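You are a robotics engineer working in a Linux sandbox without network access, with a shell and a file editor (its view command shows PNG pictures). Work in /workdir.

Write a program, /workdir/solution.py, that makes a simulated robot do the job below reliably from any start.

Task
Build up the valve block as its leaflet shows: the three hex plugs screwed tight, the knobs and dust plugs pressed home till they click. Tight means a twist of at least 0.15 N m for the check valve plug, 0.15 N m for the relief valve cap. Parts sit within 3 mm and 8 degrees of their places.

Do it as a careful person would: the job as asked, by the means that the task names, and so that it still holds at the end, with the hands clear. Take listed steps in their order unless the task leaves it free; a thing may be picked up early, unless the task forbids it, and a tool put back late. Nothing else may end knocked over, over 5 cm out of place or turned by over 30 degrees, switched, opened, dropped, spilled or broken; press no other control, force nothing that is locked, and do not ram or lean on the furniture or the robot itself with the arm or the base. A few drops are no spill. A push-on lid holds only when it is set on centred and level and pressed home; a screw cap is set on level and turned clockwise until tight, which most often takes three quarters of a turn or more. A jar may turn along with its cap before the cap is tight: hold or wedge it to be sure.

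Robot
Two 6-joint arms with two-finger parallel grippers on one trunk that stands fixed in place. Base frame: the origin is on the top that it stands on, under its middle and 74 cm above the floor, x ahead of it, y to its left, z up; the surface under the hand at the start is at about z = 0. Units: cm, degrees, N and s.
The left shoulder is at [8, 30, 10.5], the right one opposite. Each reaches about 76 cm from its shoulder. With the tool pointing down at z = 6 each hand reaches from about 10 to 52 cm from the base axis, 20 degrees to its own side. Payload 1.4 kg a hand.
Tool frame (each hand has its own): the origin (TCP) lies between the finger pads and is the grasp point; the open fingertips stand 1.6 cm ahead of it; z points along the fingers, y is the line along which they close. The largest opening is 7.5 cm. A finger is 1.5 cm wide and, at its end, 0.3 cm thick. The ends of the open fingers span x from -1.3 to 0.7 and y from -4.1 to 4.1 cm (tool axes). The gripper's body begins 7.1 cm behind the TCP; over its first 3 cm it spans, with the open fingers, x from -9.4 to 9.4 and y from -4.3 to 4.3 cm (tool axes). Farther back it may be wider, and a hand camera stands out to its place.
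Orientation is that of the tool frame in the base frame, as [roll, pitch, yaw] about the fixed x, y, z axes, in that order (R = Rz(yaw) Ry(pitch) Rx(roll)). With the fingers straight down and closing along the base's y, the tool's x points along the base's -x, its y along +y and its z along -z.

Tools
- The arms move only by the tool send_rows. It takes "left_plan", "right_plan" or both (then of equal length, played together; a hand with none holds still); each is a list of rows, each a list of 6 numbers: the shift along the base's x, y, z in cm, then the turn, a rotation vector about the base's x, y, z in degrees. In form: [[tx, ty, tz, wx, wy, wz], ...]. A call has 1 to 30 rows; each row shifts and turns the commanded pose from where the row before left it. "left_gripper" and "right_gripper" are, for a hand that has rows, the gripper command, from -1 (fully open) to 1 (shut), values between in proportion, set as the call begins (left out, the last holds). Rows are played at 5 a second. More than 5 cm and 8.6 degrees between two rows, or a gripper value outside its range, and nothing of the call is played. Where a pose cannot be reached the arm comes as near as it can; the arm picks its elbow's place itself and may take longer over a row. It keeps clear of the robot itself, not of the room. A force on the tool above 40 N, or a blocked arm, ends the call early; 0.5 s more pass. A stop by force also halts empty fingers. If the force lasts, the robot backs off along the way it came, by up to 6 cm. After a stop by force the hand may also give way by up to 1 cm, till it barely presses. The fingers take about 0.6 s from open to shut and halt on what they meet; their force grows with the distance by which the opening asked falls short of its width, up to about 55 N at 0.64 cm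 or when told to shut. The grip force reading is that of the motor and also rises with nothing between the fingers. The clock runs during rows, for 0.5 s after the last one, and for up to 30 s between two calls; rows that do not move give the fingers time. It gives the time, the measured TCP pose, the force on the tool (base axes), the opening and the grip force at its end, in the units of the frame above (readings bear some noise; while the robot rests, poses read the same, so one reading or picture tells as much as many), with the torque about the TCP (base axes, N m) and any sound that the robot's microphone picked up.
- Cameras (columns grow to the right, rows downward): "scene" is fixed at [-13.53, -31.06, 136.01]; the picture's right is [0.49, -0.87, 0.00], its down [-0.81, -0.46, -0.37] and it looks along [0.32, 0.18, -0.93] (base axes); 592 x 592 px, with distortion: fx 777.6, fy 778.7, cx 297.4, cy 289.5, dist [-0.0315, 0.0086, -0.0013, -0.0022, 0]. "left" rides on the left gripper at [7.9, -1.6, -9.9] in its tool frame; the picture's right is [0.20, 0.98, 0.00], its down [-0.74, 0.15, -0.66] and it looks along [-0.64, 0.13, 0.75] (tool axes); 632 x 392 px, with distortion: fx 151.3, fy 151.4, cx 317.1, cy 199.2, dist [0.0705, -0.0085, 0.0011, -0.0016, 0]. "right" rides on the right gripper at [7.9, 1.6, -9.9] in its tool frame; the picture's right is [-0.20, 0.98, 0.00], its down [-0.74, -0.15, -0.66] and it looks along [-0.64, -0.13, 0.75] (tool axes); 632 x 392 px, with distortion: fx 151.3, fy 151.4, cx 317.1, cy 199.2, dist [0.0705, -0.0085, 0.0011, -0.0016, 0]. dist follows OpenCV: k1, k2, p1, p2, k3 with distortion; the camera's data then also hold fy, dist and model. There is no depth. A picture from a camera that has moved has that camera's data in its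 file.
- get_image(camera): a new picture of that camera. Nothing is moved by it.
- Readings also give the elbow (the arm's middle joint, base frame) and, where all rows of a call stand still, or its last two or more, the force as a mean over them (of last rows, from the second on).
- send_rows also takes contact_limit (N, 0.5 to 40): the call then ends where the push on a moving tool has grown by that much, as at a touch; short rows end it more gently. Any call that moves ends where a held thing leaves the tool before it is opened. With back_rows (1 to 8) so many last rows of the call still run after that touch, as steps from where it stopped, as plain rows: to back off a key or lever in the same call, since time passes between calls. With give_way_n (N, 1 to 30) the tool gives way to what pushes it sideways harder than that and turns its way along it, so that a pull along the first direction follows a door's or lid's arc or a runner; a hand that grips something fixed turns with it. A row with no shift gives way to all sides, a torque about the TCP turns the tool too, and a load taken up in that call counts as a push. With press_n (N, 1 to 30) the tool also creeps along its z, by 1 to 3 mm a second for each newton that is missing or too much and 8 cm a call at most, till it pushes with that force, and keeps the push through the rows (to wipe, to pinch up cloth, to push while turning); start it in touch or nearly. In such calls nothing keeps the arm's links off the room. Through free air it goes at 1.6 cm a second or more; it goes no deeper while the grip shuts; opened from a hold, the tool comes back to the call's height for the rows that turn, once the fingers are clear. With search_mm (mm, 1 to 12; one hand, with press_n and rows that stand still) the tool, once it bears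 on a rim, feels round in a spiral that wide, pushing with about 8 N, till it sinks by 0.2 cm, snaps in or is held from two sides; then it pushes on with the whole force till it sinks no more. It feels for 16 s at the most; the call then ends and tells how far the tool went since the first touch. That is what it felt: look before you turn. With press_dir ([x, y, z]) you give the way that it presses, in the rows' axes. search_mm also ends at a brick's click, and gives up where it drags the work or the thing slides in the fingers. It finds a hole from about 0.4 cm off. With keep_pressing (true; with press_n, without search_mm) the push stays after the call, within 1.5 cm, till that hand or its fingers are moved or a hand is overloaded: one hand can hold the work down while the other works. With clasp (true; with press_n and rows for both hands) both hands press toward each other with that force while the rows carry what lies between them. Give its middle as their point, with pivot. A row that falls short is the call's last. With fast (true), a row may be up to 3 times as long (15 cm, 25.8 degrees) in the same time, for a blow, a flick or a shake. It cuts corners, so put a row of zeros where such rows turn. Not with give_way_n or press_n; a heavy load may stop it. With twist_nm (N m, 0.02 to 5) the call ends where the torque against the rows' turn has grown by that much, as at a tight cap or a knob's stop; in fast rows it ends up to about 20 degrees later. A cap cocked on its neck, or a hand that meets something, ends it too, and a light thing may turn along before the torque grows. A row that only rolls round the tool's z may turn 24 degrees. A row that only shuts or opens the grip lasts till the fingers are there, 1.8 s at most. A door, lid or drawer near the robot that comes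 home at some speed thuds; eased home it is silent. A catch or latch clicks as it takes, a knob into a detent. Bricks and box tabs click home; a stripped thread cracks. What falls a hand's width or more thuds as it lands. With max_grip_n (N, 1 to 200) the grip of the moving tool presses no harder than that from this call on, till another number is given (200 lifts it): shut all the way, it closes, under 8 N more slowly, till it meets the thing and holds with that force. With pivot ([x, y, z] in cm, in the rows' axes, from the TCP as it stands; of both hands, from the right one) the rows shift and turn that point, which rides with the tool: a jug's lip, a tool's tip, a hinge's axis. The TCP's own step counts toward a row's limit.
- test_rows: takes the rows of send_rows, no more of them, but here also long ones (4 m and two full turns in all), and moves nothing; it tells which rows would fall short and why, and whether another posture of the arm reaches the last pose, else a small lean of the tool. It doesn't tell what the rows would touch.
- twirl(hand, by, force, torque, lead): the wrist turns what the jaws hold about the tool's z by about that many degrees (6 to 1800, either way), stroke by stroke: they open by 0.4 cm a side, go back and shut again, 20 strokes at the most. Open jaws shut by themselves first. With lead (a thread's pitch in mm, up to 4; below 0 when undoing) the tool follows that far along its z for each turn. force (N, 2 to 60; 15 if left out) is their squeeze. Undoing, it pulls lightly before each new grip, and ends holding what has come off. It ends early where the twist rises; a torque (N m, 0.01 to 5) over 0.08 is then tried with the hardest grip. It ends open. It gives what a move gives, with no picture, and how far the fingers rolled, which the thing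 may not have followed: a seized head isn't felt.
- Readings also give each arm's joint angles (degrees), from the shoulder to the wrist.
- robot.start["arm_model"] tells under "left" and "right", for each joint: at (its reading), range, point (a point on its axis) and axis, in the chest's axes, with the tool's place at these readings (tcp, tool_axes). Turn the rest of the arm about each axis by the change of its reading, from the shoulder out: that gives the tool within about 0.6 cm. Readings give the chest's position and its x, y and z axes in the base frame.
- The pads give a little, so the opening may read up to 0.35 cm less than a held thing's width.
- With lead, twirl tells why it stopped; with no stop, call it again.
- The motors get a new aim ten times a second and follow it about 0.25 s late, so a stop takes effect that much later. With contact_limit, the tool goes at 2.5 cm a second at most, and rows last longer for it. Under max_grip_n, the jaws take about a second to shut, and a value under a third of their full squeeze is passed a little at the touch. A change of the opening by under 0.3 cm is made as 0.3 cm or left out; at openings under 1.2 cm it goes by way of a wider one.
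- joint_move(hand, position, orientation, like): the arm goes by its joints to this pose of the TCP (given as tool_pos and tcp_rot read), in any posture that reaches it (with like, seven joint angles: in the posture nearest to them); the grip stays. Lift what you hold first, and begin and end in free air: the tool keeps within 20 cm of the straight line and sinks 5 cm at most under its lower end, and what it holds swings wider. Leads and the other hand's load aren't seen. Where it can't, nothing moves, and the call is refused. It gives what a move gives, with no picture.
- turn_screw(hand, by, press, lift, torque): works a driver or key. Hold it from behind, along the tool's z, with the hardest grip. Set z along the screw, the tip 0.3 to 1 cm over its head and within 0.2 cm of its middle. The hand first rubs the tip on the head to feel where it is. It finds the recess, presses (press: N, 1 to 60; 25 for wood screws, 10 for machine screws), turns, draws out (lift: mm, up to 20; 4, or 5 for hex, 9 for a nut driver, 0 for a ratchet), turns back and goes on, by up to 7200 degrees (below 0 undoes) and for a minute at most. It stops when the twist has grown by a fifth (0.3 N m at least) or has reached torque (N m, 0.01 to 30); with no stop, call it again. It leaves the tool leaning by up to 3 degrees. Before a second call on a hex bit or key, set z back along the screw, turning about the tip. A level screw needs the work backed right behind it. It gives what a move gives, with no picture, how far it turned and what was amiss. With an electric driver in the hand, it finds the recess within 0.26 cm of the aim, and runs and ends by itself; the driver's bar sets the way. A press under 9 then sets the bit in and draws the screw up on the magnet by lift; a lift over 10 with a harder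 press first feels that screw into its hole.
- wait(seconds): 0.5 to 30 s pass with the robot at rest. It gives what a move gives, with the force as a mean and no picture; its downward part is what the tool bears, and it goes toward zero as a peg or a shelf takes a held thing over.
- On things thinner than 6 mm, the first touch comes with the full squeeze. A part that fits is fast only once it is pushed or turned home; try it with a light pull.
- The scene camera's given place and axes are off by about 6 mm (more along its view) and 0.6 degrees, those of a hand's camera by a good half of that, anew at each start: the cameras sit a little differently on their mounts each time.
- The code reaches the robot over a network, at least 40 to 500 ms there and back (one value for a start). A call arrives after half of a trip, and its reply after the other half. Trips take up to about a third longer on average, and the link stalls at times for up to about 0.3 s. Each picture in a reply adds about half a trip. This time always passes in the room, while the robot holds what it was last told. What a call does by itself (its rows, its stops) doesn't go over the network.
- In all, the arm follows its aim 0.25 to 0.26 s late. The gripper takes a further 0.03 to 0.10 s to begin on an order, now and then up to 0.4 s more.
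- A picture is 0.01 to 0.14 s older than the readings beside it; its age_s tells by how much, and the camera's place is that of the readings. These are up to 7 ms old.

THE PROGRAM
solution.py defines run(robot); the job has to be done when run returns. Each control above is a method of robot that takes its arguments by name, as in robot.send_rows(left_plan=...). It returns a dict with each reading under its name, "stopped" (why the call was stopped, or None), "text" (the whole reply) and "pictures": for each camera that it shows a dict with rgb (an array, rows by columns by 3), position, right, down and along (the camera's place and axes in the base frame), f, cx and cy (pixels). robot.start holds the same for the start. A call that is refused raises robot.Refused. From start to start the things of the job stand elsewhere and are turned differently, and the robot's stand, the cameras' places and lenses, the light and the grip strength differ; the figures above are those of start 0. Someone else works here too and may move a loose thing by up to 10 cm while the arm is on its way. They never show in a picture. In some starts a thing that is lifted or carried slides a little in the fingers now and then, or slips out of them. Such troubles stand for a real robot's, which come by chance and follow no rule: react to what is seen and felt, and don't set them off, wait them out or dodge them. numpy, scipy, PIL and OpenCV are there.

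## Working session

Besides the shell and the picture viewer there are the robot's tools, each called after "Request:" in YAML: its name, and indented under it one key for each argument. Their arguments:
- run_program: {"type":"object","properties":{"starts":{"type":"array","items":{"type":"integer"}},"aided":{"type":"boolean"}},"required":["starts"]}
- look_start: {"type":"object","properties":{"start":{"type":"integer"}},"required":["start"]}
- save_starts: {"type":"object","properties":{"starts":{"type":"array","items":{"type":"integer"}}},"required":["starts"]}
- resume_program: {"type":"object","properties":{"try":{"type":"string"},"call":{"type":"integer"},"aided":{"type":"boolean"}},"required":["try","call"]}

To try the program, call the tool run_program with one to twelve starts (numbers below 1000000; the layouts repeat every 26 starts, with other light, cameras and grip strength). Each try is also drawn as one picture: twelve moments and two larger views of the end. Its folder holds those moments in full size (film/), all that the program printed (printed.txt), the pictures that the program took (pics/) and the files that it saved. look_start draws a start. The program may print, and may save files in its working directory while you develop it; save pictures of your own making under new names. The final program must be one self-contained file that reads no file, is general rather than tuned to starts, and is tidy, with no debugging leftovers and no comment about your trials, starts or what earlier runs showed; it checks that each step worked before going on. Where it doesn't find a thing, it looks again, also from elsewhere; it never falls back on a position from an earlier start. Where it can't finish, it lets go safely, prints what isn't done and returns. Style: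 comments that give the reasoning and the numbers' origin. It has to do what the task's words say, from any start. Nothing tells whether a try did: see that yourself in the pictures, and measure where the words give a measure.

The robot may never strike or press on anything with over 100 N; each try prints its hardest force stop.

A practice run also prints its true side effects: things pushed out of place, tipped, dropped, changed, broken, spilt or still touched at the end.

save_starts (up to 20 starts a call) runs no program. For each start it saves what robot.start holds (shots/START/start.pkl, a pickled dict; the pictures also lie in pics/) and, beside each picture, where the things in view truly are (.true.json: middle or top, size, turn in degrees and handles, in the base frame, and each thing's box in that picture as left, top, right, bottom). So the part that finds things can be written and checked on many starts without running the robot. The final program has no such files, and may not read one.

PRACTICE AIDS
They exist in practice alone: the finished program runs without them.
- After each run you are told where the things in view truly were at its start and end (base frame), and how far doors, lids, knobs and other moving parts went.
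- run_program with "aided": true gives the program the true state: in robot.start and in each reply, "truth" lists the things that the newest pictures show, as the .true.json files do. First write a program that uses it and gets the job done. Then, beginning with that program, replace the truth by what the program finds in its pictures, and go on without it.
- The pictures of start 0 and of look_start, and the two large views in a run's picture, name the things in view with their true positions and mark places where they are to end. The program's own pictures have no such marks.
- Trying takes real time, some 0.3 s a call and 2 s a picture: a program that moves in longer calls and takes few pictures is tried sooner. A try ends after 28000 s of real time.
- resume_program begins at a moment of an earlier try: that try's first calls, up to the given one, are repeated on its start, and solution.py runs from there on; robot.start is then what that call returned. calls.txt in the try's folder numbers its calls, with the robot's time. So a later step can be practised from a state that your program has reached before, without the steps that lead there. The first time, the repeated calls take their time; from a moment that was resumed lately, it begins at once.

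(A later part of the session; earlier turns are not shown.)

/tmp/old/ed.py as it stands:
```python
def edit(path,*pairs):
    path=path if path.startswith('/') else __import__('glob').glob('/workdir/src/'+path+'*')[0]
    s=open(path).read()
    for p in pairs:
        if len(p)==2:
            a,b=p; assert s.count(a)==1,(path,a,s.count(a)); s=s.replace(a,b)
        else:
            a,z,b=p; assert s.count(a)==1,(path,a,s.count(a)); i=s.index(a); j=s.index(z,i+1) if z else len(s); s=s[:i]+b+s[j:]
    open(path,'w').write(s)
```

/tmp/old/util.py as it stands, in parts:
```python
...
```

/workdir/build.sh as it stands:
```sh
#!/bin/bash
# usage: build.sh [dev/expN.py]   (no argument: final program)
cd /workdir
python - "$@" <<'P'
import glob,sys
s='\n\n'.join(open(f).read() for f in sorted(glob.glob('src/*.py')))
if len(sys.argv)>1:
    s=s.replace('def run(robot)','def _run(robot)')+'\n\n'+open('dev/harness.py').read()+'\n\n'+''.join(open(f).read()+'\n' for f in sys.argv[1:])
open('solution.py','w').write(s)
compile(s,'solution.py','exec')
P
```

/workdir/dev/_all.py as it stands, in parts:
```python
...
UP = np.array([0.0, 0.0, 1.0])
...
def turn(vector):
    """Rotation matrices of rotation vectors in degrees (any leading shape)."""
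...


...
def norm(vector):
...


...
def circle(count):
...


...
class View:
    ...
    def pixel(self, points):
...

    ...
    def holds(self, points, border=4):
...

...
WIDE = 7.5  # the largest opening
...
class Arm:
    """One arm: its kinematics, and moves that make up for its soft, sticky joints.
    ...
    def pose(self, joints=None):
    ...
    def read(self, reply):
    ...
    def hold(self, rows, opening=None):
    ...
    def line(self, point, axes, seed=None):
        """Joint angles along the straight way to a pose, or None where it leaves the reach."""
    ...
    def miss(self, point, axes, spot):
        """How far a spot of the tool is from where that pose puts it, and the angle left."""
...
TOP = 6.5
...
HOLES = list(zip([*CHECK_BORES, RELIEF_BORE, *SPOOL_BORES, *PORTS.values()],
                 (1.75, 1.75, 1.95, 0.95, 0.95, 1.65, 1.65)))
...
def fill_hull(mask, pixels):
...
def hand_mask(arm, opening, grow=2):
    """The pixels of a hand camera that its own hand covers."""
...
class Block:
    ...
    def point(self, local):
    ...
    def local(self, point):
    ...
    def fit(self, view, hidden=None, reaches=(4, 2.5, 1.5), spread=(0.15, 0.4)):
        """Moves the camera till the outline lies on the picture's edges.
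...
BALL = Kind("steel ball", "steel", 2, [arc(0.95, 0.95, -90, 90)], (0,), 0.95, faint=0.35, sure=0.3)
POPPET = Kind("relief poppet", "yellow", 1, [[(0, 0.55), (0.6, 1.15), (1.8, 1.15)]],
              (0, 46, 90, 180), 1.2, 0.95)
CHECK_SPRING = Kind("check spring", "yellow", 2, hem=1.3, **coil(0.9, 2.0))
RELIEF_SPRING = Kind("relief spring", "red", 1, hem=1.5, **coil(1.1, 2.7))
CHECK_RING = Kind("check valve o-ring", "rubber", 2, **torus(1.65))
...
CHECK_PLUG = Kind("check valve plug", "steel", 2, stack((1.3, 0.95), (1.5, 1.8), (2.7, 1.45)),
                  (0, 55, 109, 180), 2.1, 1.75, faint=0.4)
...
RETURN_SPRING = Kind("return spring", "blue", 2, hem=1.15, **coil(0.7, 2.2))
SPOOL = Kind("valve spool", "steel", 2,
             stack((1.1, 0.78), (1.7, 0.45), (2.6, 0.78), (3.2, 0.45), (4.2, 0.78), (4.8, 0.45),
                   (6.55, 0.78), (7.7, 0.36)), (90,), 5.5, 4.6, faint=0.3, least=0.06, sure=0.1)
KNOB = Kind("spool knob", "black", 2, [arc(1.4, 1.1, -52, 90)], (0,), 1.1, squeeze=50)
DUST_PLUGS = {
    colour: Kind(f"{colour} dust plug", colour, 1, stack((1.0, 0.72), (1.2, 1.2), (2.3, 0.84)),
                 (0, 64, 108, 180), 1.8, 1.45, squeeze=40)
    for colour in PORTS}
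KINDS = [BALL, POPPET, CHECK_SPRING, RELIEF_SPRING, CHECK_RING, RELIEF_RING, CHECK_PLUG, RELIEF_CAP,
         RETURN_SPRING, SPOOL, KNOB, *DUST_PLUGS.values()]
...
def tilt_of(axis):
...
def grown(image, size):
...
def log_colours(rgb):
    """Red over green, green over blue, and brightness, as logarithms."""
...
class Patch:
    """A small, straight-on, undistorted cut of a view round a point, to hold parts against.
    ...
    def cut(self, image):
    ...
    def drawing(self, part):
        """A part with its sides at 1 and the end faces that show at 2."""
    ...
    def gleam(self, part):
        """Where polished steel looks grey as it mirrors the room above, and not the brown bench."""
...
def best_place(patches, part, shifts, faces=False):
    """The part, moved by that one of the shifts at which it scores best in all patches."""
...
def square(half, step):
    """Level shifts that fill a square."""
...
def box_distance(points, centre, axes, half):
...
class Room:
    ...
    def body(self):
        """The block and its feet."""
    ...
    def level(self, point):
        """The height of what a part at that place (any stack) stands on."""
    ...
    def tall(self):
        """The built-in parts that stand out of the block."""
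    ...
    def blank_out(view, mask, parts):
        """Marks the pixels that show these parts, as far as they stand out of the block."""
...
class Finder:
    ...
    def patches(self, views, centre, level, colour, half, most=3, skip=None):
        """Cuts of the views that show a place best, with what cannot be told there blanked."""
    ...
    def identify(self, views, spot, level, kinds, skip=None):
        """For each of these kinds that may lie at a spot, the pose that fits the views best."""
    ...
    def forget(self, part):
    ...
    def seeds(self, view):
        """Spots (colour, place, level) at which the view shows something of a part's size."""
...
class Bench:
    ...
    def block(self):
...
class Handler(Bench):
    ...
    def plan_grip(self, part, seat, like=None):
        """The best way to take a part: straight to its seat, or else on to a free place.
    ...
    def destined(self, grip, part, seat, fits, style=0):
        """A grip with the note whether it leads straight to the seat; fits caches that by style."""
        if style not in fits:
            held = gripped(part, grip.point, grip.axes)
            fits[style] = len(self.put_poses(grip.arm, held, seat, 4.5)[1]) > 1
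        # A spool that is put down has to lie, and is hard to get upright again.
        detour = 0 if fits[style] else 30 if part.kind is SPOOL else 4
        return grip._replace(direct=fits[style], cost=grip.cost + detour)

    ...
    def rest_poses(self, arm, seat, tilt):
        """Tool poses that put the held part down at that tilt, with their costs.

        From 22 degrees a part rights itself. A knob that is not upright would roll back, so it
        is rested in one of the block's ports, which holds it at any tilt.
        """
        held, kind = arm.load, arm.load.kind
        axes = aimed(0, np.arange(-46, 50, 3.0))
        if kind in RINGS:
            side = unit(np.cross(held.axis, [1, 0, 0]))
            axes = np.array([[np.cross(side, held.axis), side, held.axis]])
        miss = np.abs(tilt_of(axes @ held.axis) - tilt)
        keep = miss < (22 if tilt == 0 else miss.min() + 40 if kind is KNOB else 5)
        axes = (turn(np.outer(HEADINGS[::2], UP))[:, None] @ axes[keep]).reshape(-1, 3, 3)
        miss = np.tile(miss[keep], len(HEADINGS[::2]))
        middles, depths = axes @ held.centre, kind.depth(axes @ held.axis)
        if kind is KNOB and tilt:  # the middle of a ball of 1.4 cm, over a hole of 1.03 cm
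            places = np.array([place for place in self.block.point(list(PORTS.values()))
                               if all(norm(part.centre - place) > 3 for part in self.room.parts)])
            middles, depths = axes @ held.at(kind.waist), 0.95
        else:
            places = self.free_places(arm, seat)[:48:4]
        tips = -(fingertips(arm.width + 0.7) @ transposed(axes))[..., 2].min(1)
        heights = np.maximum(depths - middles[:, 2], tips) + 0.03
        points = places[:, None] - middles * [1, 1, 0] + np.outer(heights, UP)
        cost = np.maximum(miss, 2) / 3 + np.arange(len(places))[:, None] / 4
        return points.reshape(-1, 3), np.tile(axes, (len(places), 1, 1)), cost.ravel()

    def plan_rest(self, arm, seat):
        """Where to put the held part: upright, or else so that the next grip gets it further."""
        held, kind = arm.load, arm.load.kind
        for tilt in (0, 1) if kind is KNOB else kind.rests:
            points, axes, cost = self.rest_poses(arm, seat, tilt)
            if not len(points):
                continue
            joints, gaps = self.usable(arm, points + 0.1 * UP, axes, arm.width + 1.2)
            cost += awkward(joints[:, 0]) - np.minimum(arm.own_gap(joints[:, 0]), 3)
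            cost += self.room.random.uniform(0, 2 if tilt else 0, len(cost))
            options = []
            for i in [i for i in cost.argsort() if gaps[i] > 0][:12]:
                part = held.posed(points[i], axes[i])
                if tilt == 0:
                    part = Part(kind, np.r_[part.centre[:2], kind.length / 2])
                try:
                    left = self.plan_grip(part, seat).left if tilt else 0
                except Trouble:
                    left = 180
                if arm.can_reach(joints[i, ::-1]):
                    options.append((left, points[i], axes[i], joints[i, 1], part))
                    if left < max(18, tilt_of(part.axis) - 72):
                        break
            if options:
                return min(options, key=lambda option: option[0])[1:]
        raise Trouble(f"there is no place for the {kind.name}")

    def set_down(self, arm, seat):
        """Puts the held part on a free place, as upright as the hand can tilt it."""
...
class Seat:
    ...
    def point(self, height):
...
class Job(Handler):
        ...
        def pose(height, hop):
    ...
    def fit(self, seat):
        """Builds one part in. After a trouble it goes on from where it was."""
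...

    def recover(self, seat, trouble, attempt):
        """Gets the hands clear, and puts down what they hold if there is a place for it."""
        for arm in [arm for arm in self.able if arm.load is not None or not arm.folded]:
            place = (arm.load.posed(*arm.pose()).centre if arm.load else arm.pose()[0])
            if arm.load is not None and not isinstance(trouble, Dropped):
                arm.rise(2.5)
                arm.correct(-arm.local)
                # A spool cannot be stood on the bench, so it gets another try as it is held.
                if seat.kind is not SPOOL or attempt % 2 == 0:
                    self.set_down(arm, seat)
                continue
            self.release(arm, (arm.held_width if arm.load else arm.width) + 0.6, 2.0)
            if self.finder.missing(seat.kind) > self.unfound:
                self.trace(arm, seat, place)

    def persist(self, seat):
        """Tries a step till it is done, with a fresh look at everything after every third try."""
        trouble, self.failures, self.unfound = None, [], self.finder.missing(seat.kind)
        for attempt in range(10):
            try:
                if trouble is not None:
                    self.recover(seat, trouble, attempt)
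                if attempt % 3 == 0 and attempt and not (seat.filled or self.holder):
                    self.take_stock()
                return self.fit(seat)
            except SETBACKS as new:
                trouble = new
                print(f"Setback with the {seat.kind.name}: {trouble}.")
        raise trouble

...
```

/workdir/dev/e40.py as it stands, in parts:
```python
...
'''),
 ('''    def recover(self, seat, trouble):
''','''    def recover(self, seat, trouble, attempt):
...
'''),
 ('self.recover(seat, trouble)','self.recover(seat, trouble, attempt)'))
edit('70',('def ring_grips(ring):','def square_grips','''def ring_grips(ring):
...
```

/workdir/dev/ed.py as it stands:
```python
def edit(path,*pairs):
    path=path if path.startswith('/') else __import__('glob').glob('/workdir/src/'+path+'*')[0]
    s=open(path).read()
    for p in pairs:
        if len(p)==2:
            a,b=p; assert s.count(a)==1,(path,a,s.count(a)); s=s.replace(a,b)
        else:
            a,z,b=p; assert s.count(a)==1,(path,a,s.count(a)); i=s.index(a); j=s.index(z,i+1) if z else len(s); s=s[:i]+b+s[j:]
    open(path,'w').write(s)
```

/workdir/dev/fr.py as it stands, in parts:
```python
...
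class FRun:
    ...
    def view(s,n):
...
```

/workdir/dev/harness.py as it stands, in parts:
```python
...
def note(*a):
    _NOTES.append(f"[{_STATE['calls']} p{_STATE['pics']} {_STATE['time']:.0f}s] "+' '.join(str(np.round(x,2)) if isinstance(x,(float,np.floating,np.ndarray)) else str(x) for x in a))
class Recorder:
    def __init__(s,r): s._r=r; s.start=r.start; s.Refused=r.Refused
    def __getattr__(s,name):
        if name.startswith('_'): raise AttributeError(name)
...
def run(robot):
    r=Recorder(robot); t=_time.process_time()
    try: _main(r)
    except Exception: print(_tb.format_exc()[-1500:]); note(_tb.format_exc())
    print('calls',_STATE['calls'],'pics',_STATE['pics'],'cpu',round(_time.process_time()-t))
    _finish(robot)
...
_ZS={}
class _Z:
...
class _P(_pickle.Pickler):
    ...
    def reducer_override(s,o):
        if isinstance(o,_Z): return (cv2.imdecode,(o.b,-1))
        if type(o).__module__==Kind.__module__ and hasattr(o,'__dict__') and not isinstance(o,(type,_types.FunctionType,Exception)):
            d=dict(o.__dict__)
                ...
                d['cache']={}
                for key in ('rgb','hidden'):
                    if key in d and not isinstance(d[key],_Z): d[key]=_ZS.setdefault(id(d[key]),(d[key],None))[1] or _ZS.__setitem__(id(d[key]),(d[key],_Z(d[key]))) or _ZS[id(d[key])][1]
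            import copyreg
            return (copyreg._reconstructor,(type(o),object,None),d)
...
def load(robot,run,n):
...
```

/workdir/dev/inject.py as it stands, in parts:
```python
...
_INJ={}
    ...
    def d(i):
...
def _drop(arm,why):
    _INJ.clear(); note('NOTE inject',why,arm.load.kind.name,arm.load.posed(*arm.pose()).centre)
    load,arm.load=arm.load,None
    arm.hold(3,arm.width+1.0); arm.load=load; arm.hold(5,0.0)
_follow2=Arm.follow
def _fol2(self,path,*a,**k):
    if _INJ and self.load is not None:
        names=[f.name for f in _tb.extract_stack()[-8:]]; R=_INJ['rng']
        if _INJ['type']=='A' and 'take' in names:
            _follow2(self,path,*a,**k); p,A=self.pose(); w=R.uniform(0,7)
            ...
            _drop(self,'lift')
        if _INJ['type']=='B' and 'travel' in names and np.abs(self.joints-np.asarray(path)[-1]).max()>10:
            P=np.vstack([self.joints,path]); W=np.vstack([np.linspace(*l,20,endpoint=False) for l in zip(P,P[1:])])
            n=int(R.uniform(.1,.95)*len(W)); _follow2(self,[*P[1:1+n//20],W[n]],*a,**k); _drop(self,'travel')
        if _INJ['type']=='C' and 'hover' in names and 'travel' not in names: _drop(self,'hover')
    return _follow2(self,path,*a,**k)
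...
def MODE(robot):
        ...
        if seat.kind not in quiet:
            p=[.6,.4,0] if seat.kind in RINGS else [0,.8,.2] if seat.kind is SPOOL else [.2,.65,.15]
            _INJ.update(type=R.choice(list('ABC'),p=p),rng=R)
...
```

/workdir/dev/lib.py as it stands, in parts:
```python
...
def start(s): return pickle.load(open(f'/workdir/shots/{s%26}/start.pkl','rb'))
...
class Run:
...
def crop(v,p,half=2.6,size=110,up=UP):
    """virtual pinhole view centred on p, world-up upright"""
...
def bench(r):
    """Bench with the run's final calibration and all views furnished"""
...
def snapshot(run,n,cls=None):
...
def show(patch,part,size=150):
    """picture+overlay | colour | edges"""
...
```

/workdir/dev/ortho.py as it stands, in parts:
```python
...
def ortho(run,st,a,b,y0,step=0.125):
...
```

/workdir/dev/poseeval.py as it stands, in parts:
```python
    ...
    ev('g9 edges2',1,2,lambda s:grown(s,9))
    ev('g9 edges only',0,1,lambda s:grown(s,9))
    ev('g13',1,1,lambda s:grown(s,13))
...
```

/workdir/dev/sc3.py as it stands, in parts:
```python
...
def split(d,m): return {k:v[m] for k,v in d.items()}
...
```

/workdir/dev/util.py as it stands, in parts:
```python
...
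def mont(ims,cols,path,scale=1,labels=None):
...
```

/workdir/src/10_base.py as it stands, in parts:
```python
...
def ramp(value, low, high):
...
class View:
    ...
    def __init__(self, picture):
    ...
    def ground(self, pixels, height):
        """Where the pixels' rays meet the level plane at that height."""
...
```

View /workdir/v/a.png

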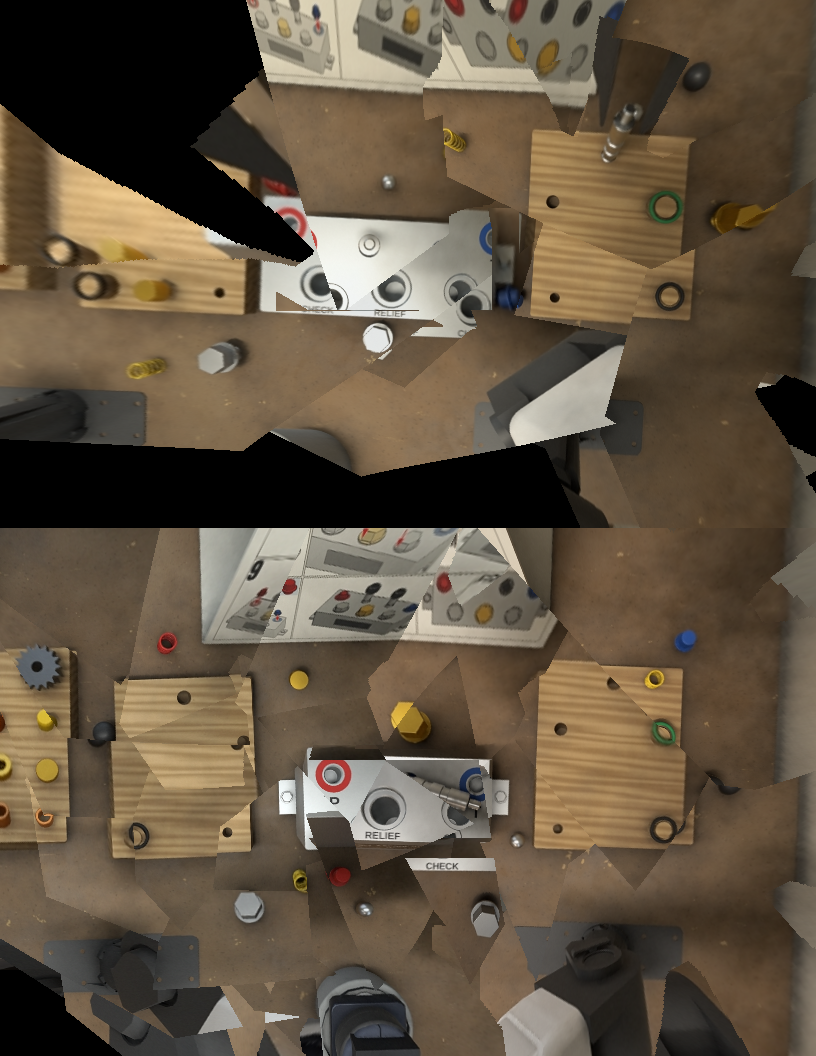

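```bash
cd /workdir/dev && export OMP_NUM_THREADS=1 && cat > lk.py <<'E'
from fr import *
def FR(run,st):
    r=FRun.__new__(FRun); r.dir=f'/workdir/runs/{run:03d}_start{st}'; r.start=start(st)
    r.pics=sorted((int(f.split('_')[0]),f.split('_')[1][:-4]) for f in os.listdir(r.dir+'/pics') if f.endswith('.png') and not f.startswith('000'))
    r.arms={h:Arm(r,h) for h in('left','right')}; return r
def looks(run,st,a,b,p,half=8,most=6,size=190):
    r=FR(run,st); p=np.array(p,float); V=[r.view(n) for n,h in r.pics if a<=n<=b]
    V=[v for v in V if v.holds(p,30)]; V=sorted(sorted(V,key=lambda v:norm(v.eye-p))[:most],key=lambda v:v.number)
    return [crop(v,p,half,size) for v in V],[f'{st} {v.number}' for v in V]
if __name__=='__main__':
    I,L=[],[]
    for a in sys.argv[1:]:
        x=[float(t) for t in a.split(':')]; i,l=looks(*map(int,x[:4]),x[4:7],*(x[7:8])); I+=i;L+=l
    mont(I,6,'../v/a.png',1,L)
E
python lk.py 40:320:246:350:39.7:-36.4:3 40:314:280:367:28.9:-6:7.5 40:314:555:604:28.9:-6:7.5; python - <<'E'
from lib import *
for s,n in((320,199),(320,246),(314,261),(314,350)):
    j,_=snapshot(f'040_start{s}',n); print(s,n,'emptied',np.round(j.finder.emptied,1).tolist(),[(p.centre.round(1).tolist(),p.axis.round(1).tolist(),p.perched) for p in j.room.parts if p.kind is SPOOL],[x.filled for x in j.seats if x.kind is SPOOL])
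E
```

```text
320 199 emptied [[39.9, 16.1, 4.4]] [([40.1, -35.7, 4.4], [0.0, 0.0, 1.0], True)] [False, False]
320 246 emptied [[39.9, 16.1, 4.4], [40.1, -35.5, 4.4]] [] [True, False]
314 261 emptied [[39.3, 21.6, 4.4]] [([39.4, -31.5, 4.4], [0.0, 0.0, 1.0], True)] [True, False]
314 350 emptied [[39.3, 21.6, 4.4], [39.5, -31.3, 4.4]] [] [True, True]
```

View /workdir/v/a.png

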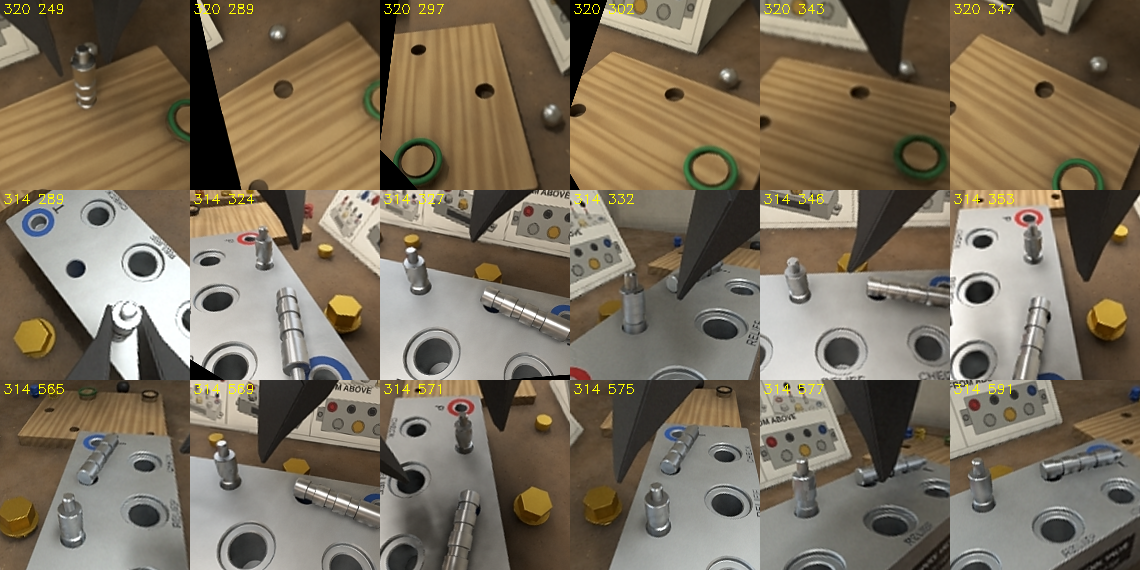

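```bash
cd /workdir/dev && export OMP_NUM_THREADS=1 && python - <<'E'
from ortho import *
ims=[ortho(40,320,290,345,-10,0.16),ortho(40,319,430,560,5,0.16),ortho(40,261,540,757,5,0.16),ortho(40,277,460,700,0,0.16)]
cv2.imwrite('../v/a.png',np.vstack([np.hstack(ims[:2]),np.hstack(ims[2:])])[...,::-1])
E
```

```text
(no output)
```

View /workdir/v/a.png

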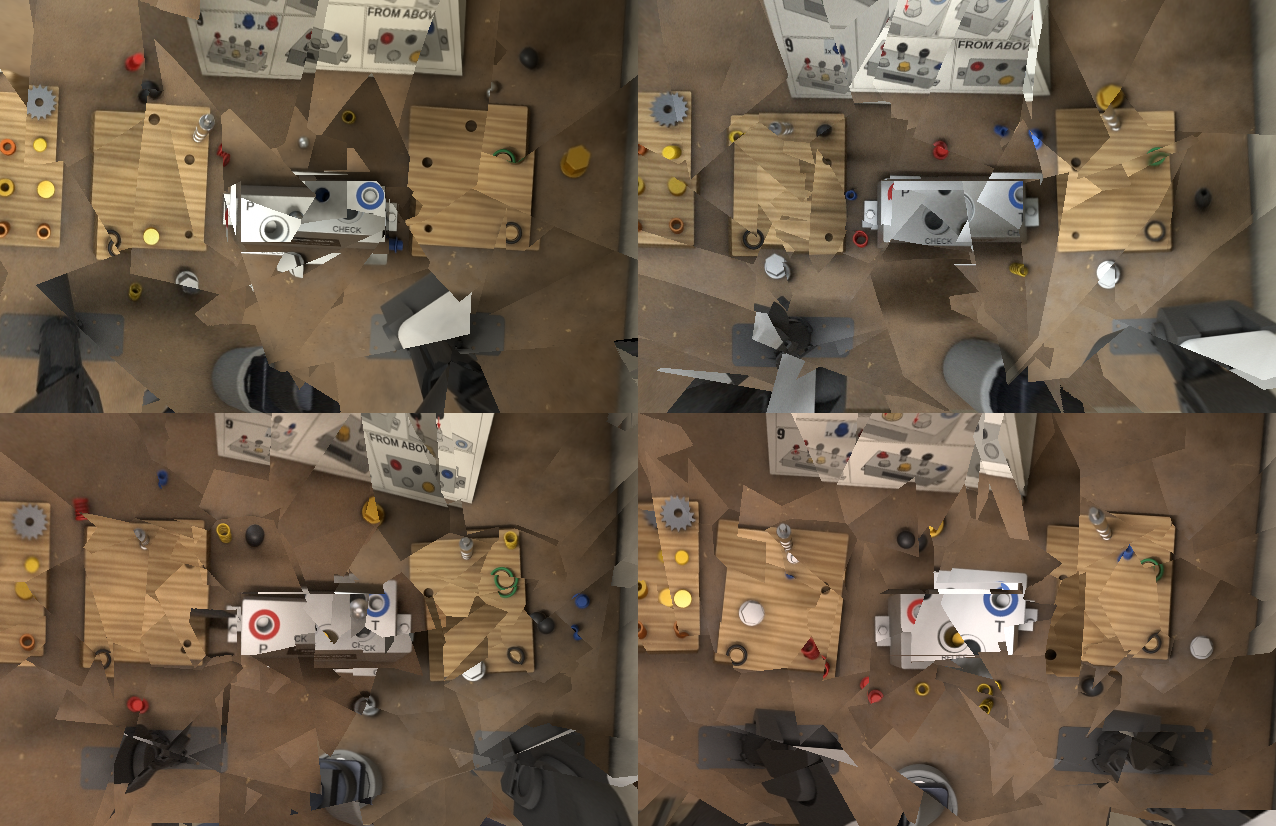

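```bash
cd /workdir/dev && export OMP_NUM_THREADS=1 && cat > comb1.py <<'E'
from lib import *
import time,json
for i in range(26):
    T=[t for f in ('scene','left','right') for t in json.load(open(f'/workdir/shots/{i}/pics/000_{f}.true.json'))['things']]
    x={(t['name'],tuple(t['centre'])) for t in T if .5<t['foot_top_z'][0]<1.2 and t['name']!='valve spool'}
    if x: print(i,x)
SPOOL.rests=(90,0)
r=Run((40,316)); b=bench(r); job,_=snapshot('040_start316',152); F=job.finder
F.forget(min([p for p in job.room.parts if p.kind is SPOOL],key=lambda p:-p.centre[1]))
V=[v for v in b.views if 44<=v.number<=53]
for v in V: D=r.vd[v.number]; v.eye,v.axes=D['eye'],D['axes']
c=np.array([38.3,-11.8,1.8])
for n in (1,2,3,10):
    t=time.time(); out=[]
    for s in square(8,2.0):
        if norm(s)>8.1: continue
        spot=c+s+[.7,-.5,0]; f=F.identify(V[:n],spot,job.room.level(spot),[SPOOL])
        if f: out.append(f[SPOOL])
    out.sort(key=lambda p:-p.gain); print(n,round(time.time()-t,1),[(p.centre.round(1).tolist(),int(tilt_of(p.axis)),round(float(p.gain),2),round(float(p.match),2),len(p.views)) for p in out[:5]])
print([(v.number,round(norm(v.eye-c))) for v in V])
print([[ (k,s.round(1).tolist()) for k,s,l in F.seeds(v) if norm(s-c)<8] for v in V])
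E
python comb1.py
```

```text
9 {('check valve plug', (24.2, 3.7, 2.2))}
1 6.7 [([38.5, -11.8, 5.6], 0, 2.83, 0.3, 1)]
2 11.9 [([38.5, -11.8, 5.7], 0, 2.18, 0.25, 2)]
3 15.1 [([38.4, -11.8, 5.7], 0, 1.86, 0.24, 3)]
10 14.6 [([38.5, -11.8, 5.7], 0, 2.49, 0.31, 3), ([38.5, -11.6, 5.7], 0, 2.28, 0.27, 3), ([38.3, -11.8, 5.7], 0, 1.65, 0.2, 3)]
[(44, 25), (45, 24), (46, 25), (47, 35), (48, 23), (49, 33), (50, 23), (51, 28), (52, 32), (53, 32)]
[[('red', [33.5, -16.6, 1.1]), ('black', [33.7, -9.9, 2.9]), ('black', [39.2, -4.1, 2.9]), ('black', [38.6, -11.3, 2.9]), ('black', [43.0, -15.2, 1.1]), ('steel', [38.6, -11.6, 2.9]), ('steel', [40.8, -13.4, 1.1]), ('steel', [39.8, -12.7, 2.9]), ('steel', [43.3, -15.2, 1.1])], [('red', [33.0, -16.4, 1.1]), ('yellow', [40.4, -4.6, 2.9]), ('black', [36.5, -9.5, 2.9]), ('steel', [37.8, -10.2, 2.9]), ('steel', [35.5, -8.5, 2.9])], [('red', [33.3, -16.2, 1.1]), ('black', [33.3, -16.2, 1.1]), ('black', [40.7, -8.3, 2.9]), ('steel', [38.4, -11.4, 2.9]), ('steel', [38.9, -10.4, 2.9]), ('steel', [41.0, -8.2, 2.9])], [('yellow', [33.0, -10.1, 2.9])], [('red', [33.4, -16.5, 1.1]), ('black', [39.8, -4.1, 2.9]), ('black', [34.2, -9.9, 2.9]), ('black', [38.6, -11.5, 2.9]), ('black', [39.5, -14.5, 1.1]), ('black', [39.3, -13.9, 2.9]), ('steel', [38.5, -11.6, 2.9]), ('steel', [39.3, -14.2, 1.1]), ('steel', [39.1, -13.6, 2.9])], [], [('red', [33.4, -16.2, 1.1])], [('red', [33.7, -16.4, 1.1]), ('black', [39.0, -4.4, 2.9]), ('black', [44.2, -12.2, 1.1]), ('black', [42.6, -12.1, 2.9]), ('steel', [37.9, -11.5, 2.9]), ('steel', [39.0, -11.5, 2.9]), ('steel', [40.3, -11.5, 2.9]), ('steel', [44.2, -11.9, 1.1]), ('steel', [42.7, -11.8, 2.9])], [('red', [33.2, -16.4, 1.1]), ('red', [32.8, -14.1, 2.9])], [('red', [33.7, -13.7, 2.9])]]
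```

```bash
cd /workdir/dev && export OMP_NUM_THREADS=1 && cat > ft1.py <<'E'
from lib import *
import _all
ims=[];lab=[]
for s,n in ((319,419),(319,648),(277,383),(277,449),(277,646),(261,307)):
    job,_=snapshot(f'040_start{s}',n); F=job.finder
    for f in F.finds:
        if BALL in f and abs(f[BALL].centre[2]-1.75)<.1:
            p=f[BALL]; P=F.patches(p.views,p.centre,.8,'steel',2.0,skip=p)
            a=best_place(P,p,square(.5,.1))
            for q in P: q.on_block=True
            e=best_place(P,p,square(.5,.1)); print(s,n,job.block.local(p.centre),round(a.gain,2),round(a.match,2),'edges only',round(e.gain,2),round(e.match,2))
            ims+=show(P[0],a,110)[:2]; lab+=[f'{s}','']
mont(ims,8,'../v/a.png',1,lab)
job,_=snapshot('040_start273',300); p=next(p for p in job.room.parts if p.kind is CHECK_RING); seat=next(s for s in job.seats if s.kind is CHECK_RING and not s.done)
print([(q.kind.name,q.centre.round(1).tolist()) for q in job.room.parts if norm(q.centre-p.centre)<9],[len(a.snags) for a in job.arms],[a.snags and a.pose(a.snags[-1])[0] for a in job.arms])
for clear in (0,1):
    try: print(job.plan_grip(p,seat)[1:].__repr__()[:100])
    except Trouble as e: print(e)
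    for a in job.arms: a.snags=[]
E
python ft1.py
```

```text
319 419 [-1.79 13.04 -4.75] 1.23 0.65 edges only 0.3 0.32
319 648 [-1.55 13.41 -4.75] 1.06 0.44 edges only 0.11 0.08
277 383 [ -1.   -12.84  -4.75] 0.76 0.42 edges only 0.04 0.04
277 449 [ -0.82 -12.81  -4.75] 1.28 0.59 edges only 0.41 0.32
277 646 [ -1.78 -13.25  -4.75] 0.83 0.4 edges only -0.0 -0.0
277 646 [  1.63 -13.    -4.75] 0.89 0.42 edges only 0.05 0.04
261 307 [ -1.84 -13.01  -4.75] 0.69 0.35 edges only 0.03 0.03
[('check valve plug', [36.9, -33.7, 1.4]), ('check valve o-ring', [37.3, -33.6, 0.3])] [0, 1] [[], array([ 30.42, -32.6 ,   7.11])]
there is no way to take the check valve o-ring
there is no way to take the check valve o-ring
```

```bash
cd /workdir/dev && export OMP_NUM_THREADS=1 && cat > ob2.py <<'E'
from lk import *
import time
def views(job,r,nums):
    V=[]
    for n in nums:
        v=r.view(n); arm=next(a for a in job.arms if a.hand==v.arm.hand); v.arm=arm; v.opening=WIDE; v.hidden=hand_mask(arm,WIDE); v.bulk=((),())
        f,agree,share=job.block.fit(v,v.hidden,(14,10,7,5,3,2,1.5),(1.0,3.0)); print(n,agree,round(share,2),f.eye,end='; '); V.append(f)
    print(); return V
def comb(job,V,kind,blank=True):
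    block=job.block; F=job.finder
    for view in V:
        view.hidden=hand_mask(view.arm,WIDE)
        if blank:
            for hole,radius in HOLES: fill_hull(view.hidden,view.pixel(block.point(hole)+radius*circle(16)))
        job.room.blank_out(view,view.hidden,job.room.tall())
    t=time.time()
    R=[F.identify(V,block.point([x,y,0]),TOP,[kind]) for x in np.linspace(-3.8,3.8,5) for y in np.linspace(-10.4,10.4,12)]
    R=sorted([f[kind] for f in R if f],key=lambda p:-p.gain)
    print('blank',blank,round(time.time()-t),[(block.local(p.centre).round(1).tolist(),p.axis.round(1).tolist(),round(float(p.gain),2),round(float(p.match),2),len(p.views)) for p in R[:5]])
    return R
if __name__=='__main__':
    print(HOLES)
    SPOOL.rests=(90,0)
    r=FR(40,314); job,_=snapshot('040_start314',368); print([n for n,h in r.pics if 315<n<360]); job.room.parts=[p for p in job.room.parts if p.kind is not SPOOL]
    V=views(job,r,[324,327,346,353])
    comb(job,V,SPOOL); comb(job,V,SPOOL,False)
    r=FR(40,261); job,_=snapshot('040_start261',532); c=job.block.point([2.7,-3.3,.5])
    N=sorted([n for n,h in r.pics if n>540 and r.view(n).holds(c,40)],key=lambda n:norm(r.view(n).eye-c))[:4]
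    V=views(job,r,N); comb(job,V,BALL); comb(job,V,BALL,False)
    mont([crop(v,c,5,200) for v in V],4,'../v/a.png',1,[str(n) for n in N])
E
python ob2.py
```

```text
[(array([-2.4,  6.6,  0. ]), 1.75), (array([-2.4, -6.6,  0. ]), 1.75), (array([-2.4,  0. ,  0. ]), 1.95), (array([2.7, 3.3, 0. ]), 0.95), (array([ 2.7, -3.3,  0. ]), 0.95), (array([2.7, 9.5, 0. ]), 1.65), (array([ 2.7, -9.5,  0. ]), 1.65)]
[324, 327, 329, 332, 335, 338, 340, 342, 344, 346, 349, 351, 353, 356, 358]
324 210 0.72 [ 24.27 -19.72  18.8 ]; 327 206 0.72 [20.03 -8.51 18.63]; 346 254 0.83 [15.87 -4.98 23.46]; 353 280 0.86 [ 28.02 -18.75  24.02]; 
blank True 17 []
blank False 19 []
579 35 0.25 [26.29  3.83 19.31]; 631 154 0.9 [24.78  8.17 18.52]; 767 262 0.92 [30.65 -7.77 20.6 ]; 581 223 0.9 [17.72 -1.06 17.51]; 
blank True 1 [([2.5, -10.5, 0.9], [0.0, 0.0, 1.0], 0.38, 0.42, 2), ([2.5, -11.3, 0.9], [0.0, 0.0, 1.0], 0.29, 0.32, 2), ([-3.4, 8.3, 0.9], [0.0, 0.0, 1.0], 0.27, 0.22, 1), ([2.5, 8.2, 0.9], [0.0, 0.0, 1.0], 0.23, 0.3, 1)]
blank False 2 [([-1.9, 5.2, 0.9], [0.0, 0.0, 1.0], 0.4, 0.29, 1), ([2.5, 7.9, 0.9], [0.0, 0.0, 1.0], 0.4, 0.36, 1), ([2.5, 8.2, 0.9], [0.0, 0.0, 1.0], 0.39, 0.32, 1), ([-1.9, 5.3, 0.9], [0.0, 0.0, 1.0], 0.38, 0.26, 1), ([-3.4, 8.2, 0.9], [0.0, 0.0, 1.0], 0.36, 0.25, 1)]
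```

View /workdir/v/a.png

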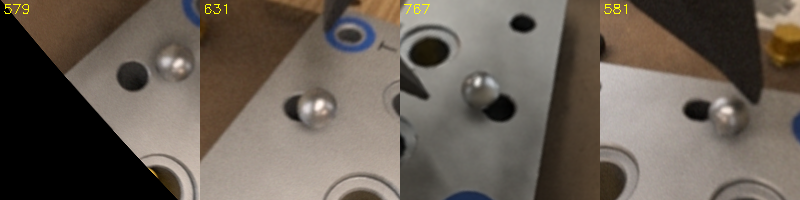

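```bash
cd /workdir/dev && export OMP_NUM_THREADS=1 && cat > e42.py <<'E'
from ed import edit
edit('40',('''    A part scores by its colour inside its silhouette and by edges along its outlines. Against
    the block, which is grey itself, steel has only its edges, and a knob must be darker than it.
''','''    A part scores by its colour inside its silhouette and by edges along its outlines. The block
    is grey itself, so against it a knob has to be darker, and round steel unlike its even top.
'''),
('''    def __init__(self, view, centre, half, step, on_block=False):
        self.view, self.step, self.on_block = view, step, on_block
''','''    def __init__(self, view, centre, half, step, level=0.0):
        self.view, self.step = view, step
        self.on_block, self.on_foot = level > TOP - 0.5, 0.6 < level < 1.0
        self.over_top = 0.0  # where the block's top is in the background
'''),
('''            if self.on_block and kind is KNOB:
                light = log_colours(self.cut(self.view.rgb))[..., 2]
                share *= ramp(np.percentile(light, 90) - light, 0.2, 0.5)
            share = (share - kind.faint) * self.known
''','''            light = log_colours(self.cut(self.view.rgb))[..., 2]
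            if self.on_block and kind is KNOB:
                share *= ramp(np.percentile(light, 90) - light, 0.2, 0.5)
            share = (share - kind.faint) * self.known
            if self.on_block and kind in (BALL, SPOOL):
                top = self.known * self.over_top
                unlike = np.abs(light - np.median(light[top >= top.max()]))
                share = (ramp(grown(unlike, 3), 0.12, 0.3) - 0.55) * top
'''),
('''        drawing = self.drawing(part)
        coloured = self.gleam(part) * (not self.on_block) if kind.colour == "steel" else drawing
''','''        coloured = drawing = self.drawing(part)
        if kind.colour == "steel" and not (self.on_block and kind in (BALL, SPOOL)):
            # The corners of the block's feet gleam like a ball.
            coloured = self.gleam(part) * (not (self.on_block or self.on_foot and kind is BALL))
'''),
('''(6.55, 0.78), (7.7, 0.36)), (90,), 5.5, 4.6, faint=0.3, least=0.06, sure=0.1)''',
 '''(6.55, 0.78), (7.7, 0.36)), (90, 0), 5.5, 4.6, faint=0.3, least=0.06, sure=0.1)'''))
edit('55',('''            patch = Patch(view, centre, half, 0.12, level > TOP - 0.5)
''','''            patch = Patch(view, centre, half, 0.12, level)
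            if patch.on_block:
                behind = view.ground(patch.pixels, TOP - 0.3)
                patch.over_top = np.float32(box_distance(behind, *self.room.body()[0]) < -0.25)
'''))
E
python e42.py && grep -n "def ground" -A6 ../src/10_base.py && time python ob2.py && cat onblk.py | head -30
```

```text
135:    def ground(self, pixels, height):
136-        """Where the pixels' rays meet the level plane at that height."""
137-        ray = self.ray(pixels)
138-        return self.eye + ray * ((height - self.eye[2]) / np.minimum(ray[..., 2], -1e-3))[..., None]
139-
140-    def holds(self, points, border=4):
141-        pixels = self.pixel(points)
[(array([-2.4,  6.6,  0. ]), 1.75), (array([-2.4, -6.6,  0. ]), 1.75), (array([-2.4,  0. ,  0. ]), 1.95), (array([2.7, 3.3, 0. ]), 0.95), (array([ 2.7, -3.3,  0. ]), 0.95), (array([2.7, 9.5, 0. ]), 1.65), (array([ 2.7, -9.5,  0. ]), 1.65)]
[324, 327, 329, 332, 335, 338, 340, 342, 344, 346, 349, 351, 353, 356, 358]
324 210 0.72 [ 24.27 -19.72  18.8 ]; 327 206 0.72 [20.03 -8.51 18.63]; 346 254 0.83 [15.87 -4.98 23.46]; 353 280 0.86 [ 28.02 -18.75  24.02]; 
blank True 13 [([-4.0, -9.1, 0.8], [-0.0, -1.0, 0.0], 2.42, 0.22, 1), ([1.7, -5.9, 0.8], [0.3, 1.0, 0.0], 2.24, 0.24, 3), ([1.9, -5.9, 0.8], [0.3, 1.0, 0.0], 1.97, 0.21, 3)]
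blank False 15 []
579 35 0.25 [26.29  3.83 19.31]; 631 154 0.9 [24.78  8.17 18.52]; 767 262 0.92 [30.65 -7.77 20.6 ]; 581 223 0.9 [17.72 -1.06 17.51]; 
blank True 1 [([1.9, -4.1, 0.9], [0.0, 0.0, 1.0], 1.04, 0.41, 1)]
blank False 1 [([2.5, 7.8, 0.9], [0.0, 0.0, 1.0], 1.55, 0.51, 1), ([-1.9, 5.1, 0.9], [0.0, 0.0, 1.0], 1.49, 0.46, 1), ([-1.9, 5.3, 0.9], [0.0, 0.0, 1.0], 1.47, 0.43, 1), ([2.4, 7.9, 0.9], [0.0, 0.0, 1.0], 1.16, 0.41, 2), ([-2.5, -0.8, 0.9], [0.0, 0.0, 1.0], 1.12, 0.36, 2)]
from lib import *
import time
def test(rn,snap,pics,kinds):
    job,t=snapshot(f'{rn[0]:03d}_start{rn[1]}',snap); r=Run(rn); V=[]
    for n in pics:
        v=r.view(n,False); v.arm=next(a for a in job.arms if a.hand==v.arm.hand); v.arm.load=None
        job.furnish(v); v.bulk=((),()); V.append(job.fitted_view(v))
    f=job.finder; room=job.room; block=room.block
    return job,V
def scan(job,V,kinds):
    f=job.finder; room=job.room; block=room.block
    for view in V:
        for hole, radius in HOLES: fill_hull(view.hidden, view.pixel(block.point(hole) + radius * circle(16)))
        room.blank_out(view, view.hidden, room.tall())
    for kind in kinds:
        t0=time.time()
        F=[f.identify(V, block.point([x, y, 0]), TOP, [kind]) for x in np.linspace(-3.8, 3.8, 5) for y in np.linspace(-10.4, 10.4, 12)]
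        F=sorted([x[kind] for x in F if x],key=lambda p:-p.gain)
        print(kind.name,round(time.time()-t0,1),[(p.centre.round(1).tolist(),int(tilt_of(p.axis)),round(p.gain,1),round(p.match,2),len(p.views)) for p in F[:4]])
if __name__=='__main__':
    print(sorted(int(re.findall(r'\d+',os.path.basename(f))[0]) for f in glob.glob('/workdir/runs/038_start273/snap_*')))
real	0m32.741s
user	0m32.606s
sys	0m0.124s
```

```bash
cd /workdir/dev && export OMP_NUM_THREADS=1 && cat > e43.py <<'E'
from ed import edit
edit('55',('''    def identify(self, views, spot, level, kinds, skip=None):
        """For each of these kinds that may lie at a spot, the pose that fits the views best."""
''','''    def identify(self, views, spot, level, kinds, skip=None, bare=False):
        """For each of these kinds that may lie at a spot, the pose that fits the views best.

        With bare, and always for steel, the block's holes and what shows in them are left out.
        """
'''),
('''        find, shifts = {}, square(1.0, 0.1)
''','''        for patch, (hole, radius) in product(patches, HOLES):
            if patch.on_block and (bare or kinds[0].colour == "steel"):
                behind = patch.view.ground(patch.pixels, TOP)
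                patch.known *= norm(behind - self.room.block.point(hole)) > radius + 0.1
        find, shifts = {}, square(1.0, 0.1)
'''),
('''            for hole, radius in HOLES:
                fill_hull(view.hidden, view.pixel(block.point(hole) + radius * circle(16)))
''',''),
('TOP, [kind])\n','TOP, [kind], bare=True)\n'))
E
python e43.py && python - <<'E'
import re
s=open('ob2.py').read()
s=s.replace("""        if blank:
            for hole,radius in HOLES: fill_hull(view.hidden,view.pixel(block.point(hole)+radius*circle(16)))
""","").replace("TOP,[kind])","TOP,[kind],bare=True)").replace("print('blank',blank,","print(kind.name,").replace("R[:5]","[p for p in R if len(p.views)>1][:3]")
s=s.replace("comb(job,V,SPOOL); comb(job,V,SPOOL,False)","[comb(job,V,k) for k in (SPOOL,BALL,CHECK_RING,KNOB)]").replace("comb(job,V,BALL); comb(job,V,BALL,False)","V=V[1:]; [comb(job,V,k) for k in (BALL,SPOOL,CHECK_PLUG,CHECK_RING,KNOB,CHECK_SPRING,POPPET,RELIEF_SPRING,DUST_PLUGS['blue'])]").replace("    print(HOLES)\n","")
open('ob2.py','w').write(s)
E
time python ob2.py
```

```text
[324, 327, 329, 332, 335, 338, 340, 342, 344, 346, 349, 351, 353, 356, 358]
324 210 0.72 [ 24.27 -19.72  18.8 ]; 327 206 0.72 [20.03 -8.51 18.63]; 346 254 0.83 [15.87 -4.98 23.46]; 353 280 0.86 [ 28.02 -18.75  24.02]; 
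valve spool 17 [([1.9, -5.9, 0.8], [0.3, 1.0, 0.0], 1.92, 0.21, 3), ([1.9, -5.9, 0.8], [0.3, 1.0, 0.0], 1.84, 0.21, 3)]
steel ball 3 []
check valve o-ring 3 []
spool knob 3 []
579 35 0.25 [26.29  3.83 19.31]; 631 154 0.9 [24.78  8.17 18.52]; 767 262 0.92 [30.65 -7.77 20.6 ]; 581 223 0.9 [17.72 -1.06 17.51]; 
steel ball 2 [([1.8, -4.1, 0.9], [0.0, 0.0, 1.0], 0.47, 0.22, 3)]
valve spool 13 []
check valve plug 14 []
check valve o-ring 2 []
spool knob 2 []
check spring 6 []
relief poppet 10 []
relief spring 7 []
blue dust plug 11 []
real	1m33.977s
user	1m33.679s
sys	0m0.144s
```

```bash
cd /workdir/dev && export OMP_NUM_THREADS=1 && sed -i 's/share = (ramp(grown(unlike, 3), 0.12, 0.3) - 0.55) \* top/share = (ramp(grown(unlike, 3), 0.07, 0.2) - 0.5) * top/' ../src/40_parts.py && sed -i "s/(SPOOL,BALL,CHECK_RING,KNOB)/(SPOOL,BALL)/; s/(BALL,SPOOL,CHECK_PLUG.*\])\]/(BALL,SPOOL)]/" ob2.py && time python ob2.py | grep -v "^\[3\|; $"
```

```text
valve spool 17 [([1.9, -5.9, 0.8], [0.3, 1.0, 0.0], 2.93, 0.32, 3), ([1.9, -5.9, 0.8], [0.3, 1.0, 0.0], 2.78, 0.32, 3), ([1.3, -7.7, 0.8], [-0.3, -0.9, 0.0], 2.48, 0.24, 3)]
steel ball 3 [([1.6, -7.1, 0.9], [0.0, 0.0, 1.0], 0.93, 0.31, 3), ([1.6, -7.2, 0.9], [0.0, 0.0, 1.0], 0.9, 0.34, 3), ([2.1, -5.4, 0.9], [0.0, 0.0, 1.0], 0.85, 0.31, 3)]
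steel ball 2 [([2.0, -4.1, 0.9], [0.0, 0.0, 1.0], 0.81, 0.37, 3), ([1.3, -4.1, 0.9], [0.0, 0.0, 1.0], 0.76, 0.29, 3), ([2.1, -4.4, 0.9], [0.0, 0.0, 1.0], 0.67, 0.29, 3)]
valve spool 12 []
real	0m36.352s
user	0m36.210s
sys	0m0.124s
```

```bash
cd /workdir/dev && export OMP_NUM_THREADS=1 && cat > e44.py <<'E'
from ed import edit
edit('40',('(90, 0), 5.5','(0, 90), 5.5'))
edit('70',('''        # A spool that is put down has to lie, and is hard to get upright again.
''','''        # A spool that is put down may topple, and is hard to get upright again.
'''),
('''        From 22 degrees a part rights itself. A knob that is not upright would roll back, so it
        is rested in one of the block's ports, which holds it at any tilt.
''','''        From 22 degrees a part rights itself, but a slim spool only from 6. A knob that is not
        upright would roll back, so it is rested in a port of the block, which holds it at any tilt.
'''),
('''        keep = miss < (22 if tilt == 0 else miss.min() + 40 if kind is KNOB else 5)
''','''        if tilt == 0:
            keep = miss < (6 if kind is SPOOL else 22)
        else:
            keep = miss < (miss.min() + 40 if kind is KNOB else 5)
'''))
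edit('80',('def recover(self, seat, trouble, attempt):','def recover(self, seat, trouble):'),
('''                # A spool cannot be stood on the bench, so it gets another try as it is held.
                if seat.kind is not SPOOL or attempt % 2 == 0:
                    self.set_down(arm, seat)
''','''                self.set_down(arm, seat)
'''),('self.recover(seat, trouble, attempt)','self.recover(seat, trouble)'),
('and puts down what they hold if there is a place for it.','and puts down what they hold.'))
edit('/workdir/dev/harness.py',
('''                for key in ('rgb','hidden'):
                    if key in d and not isinstance(d[key],_Z): d[key]=_ZS.setdefault(id(d[key]),(d[key],None))[1] or _ZS.__setitem__(id(d[key]),(d[key],_Z(d[key]))) or _ZS[id(d[key])][1]
''','''                d.pop('_z',None); z=o.__dict__.setdefault('_z',{})
                if 'rgb' in d:
                    if 'rgb' not in z: z['rgb']=_Z(d['rgb'])
                    d['rgb']=z['rgb']
                if 'hidden' in d: d['hidden']=_Z(d['hidden'])
'''),
('''else str(x) for x in a))
''','''else str(x) for x in a))
    open('notes.txt','a').write(_NOTES[-1]+'\\n')
'''),
('''round(_time.process_time()-t))''','''round(_time.process_time()-t),'MB',__import__('resource').getrusage(0).ru_maxrss//1024)'''))
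edit('/workdir/dev/inject.py',
('''    load,arm.load=arm.load,None
''','''    if arm.load.kind is SPOOL:
        p,A=arm.pose(); q=arm.line(p+UP,A@turn([0,-20,0]))
        if q is not None: _follow2(arm,q,speed=6.0)
    load,arm.load=arm.load,None
'''),
('''    if _INJ and self.load is not None:
''','''    if _STATE['time']>LIMIT+100: raise SystemError('dev time limit')
    if _INJ and self.load is not None:
'''),("if _INJ['type']=='A'","if _INJ.get('type')=='A'"),("if _INJ['type']=='B'","if _INJ.get('type')=='B'"),("if _INJ['type']=='C'","if _INJ.get('type')=='C'"),
("[0,.8,.2] if seat.kind is SPOOL","[0,1,0] if seat.kind is SPOOL"))
E
python e44.py && cat > g41.py <<'E'
LIMIT=1250
def GROUPS(L):
    if L in (2,4,5,8,12,22): return (RETURN_SPRING,SPOOL,KNOB),KINDS,41
    return (SPOOL,),(),41
E
python reg.py 038_start27 && cd .. && ./build.sh dev/job.py dev/inject.py dev/g41.py
```

```text
038_start27 23 s: steel ball[22. 18.] t0 risk 1.5; relief spring[45. 41.] t90 risk 1.3 indirect; red dust plug[14. 31.] t0 risk 1.2 askew indirect
```

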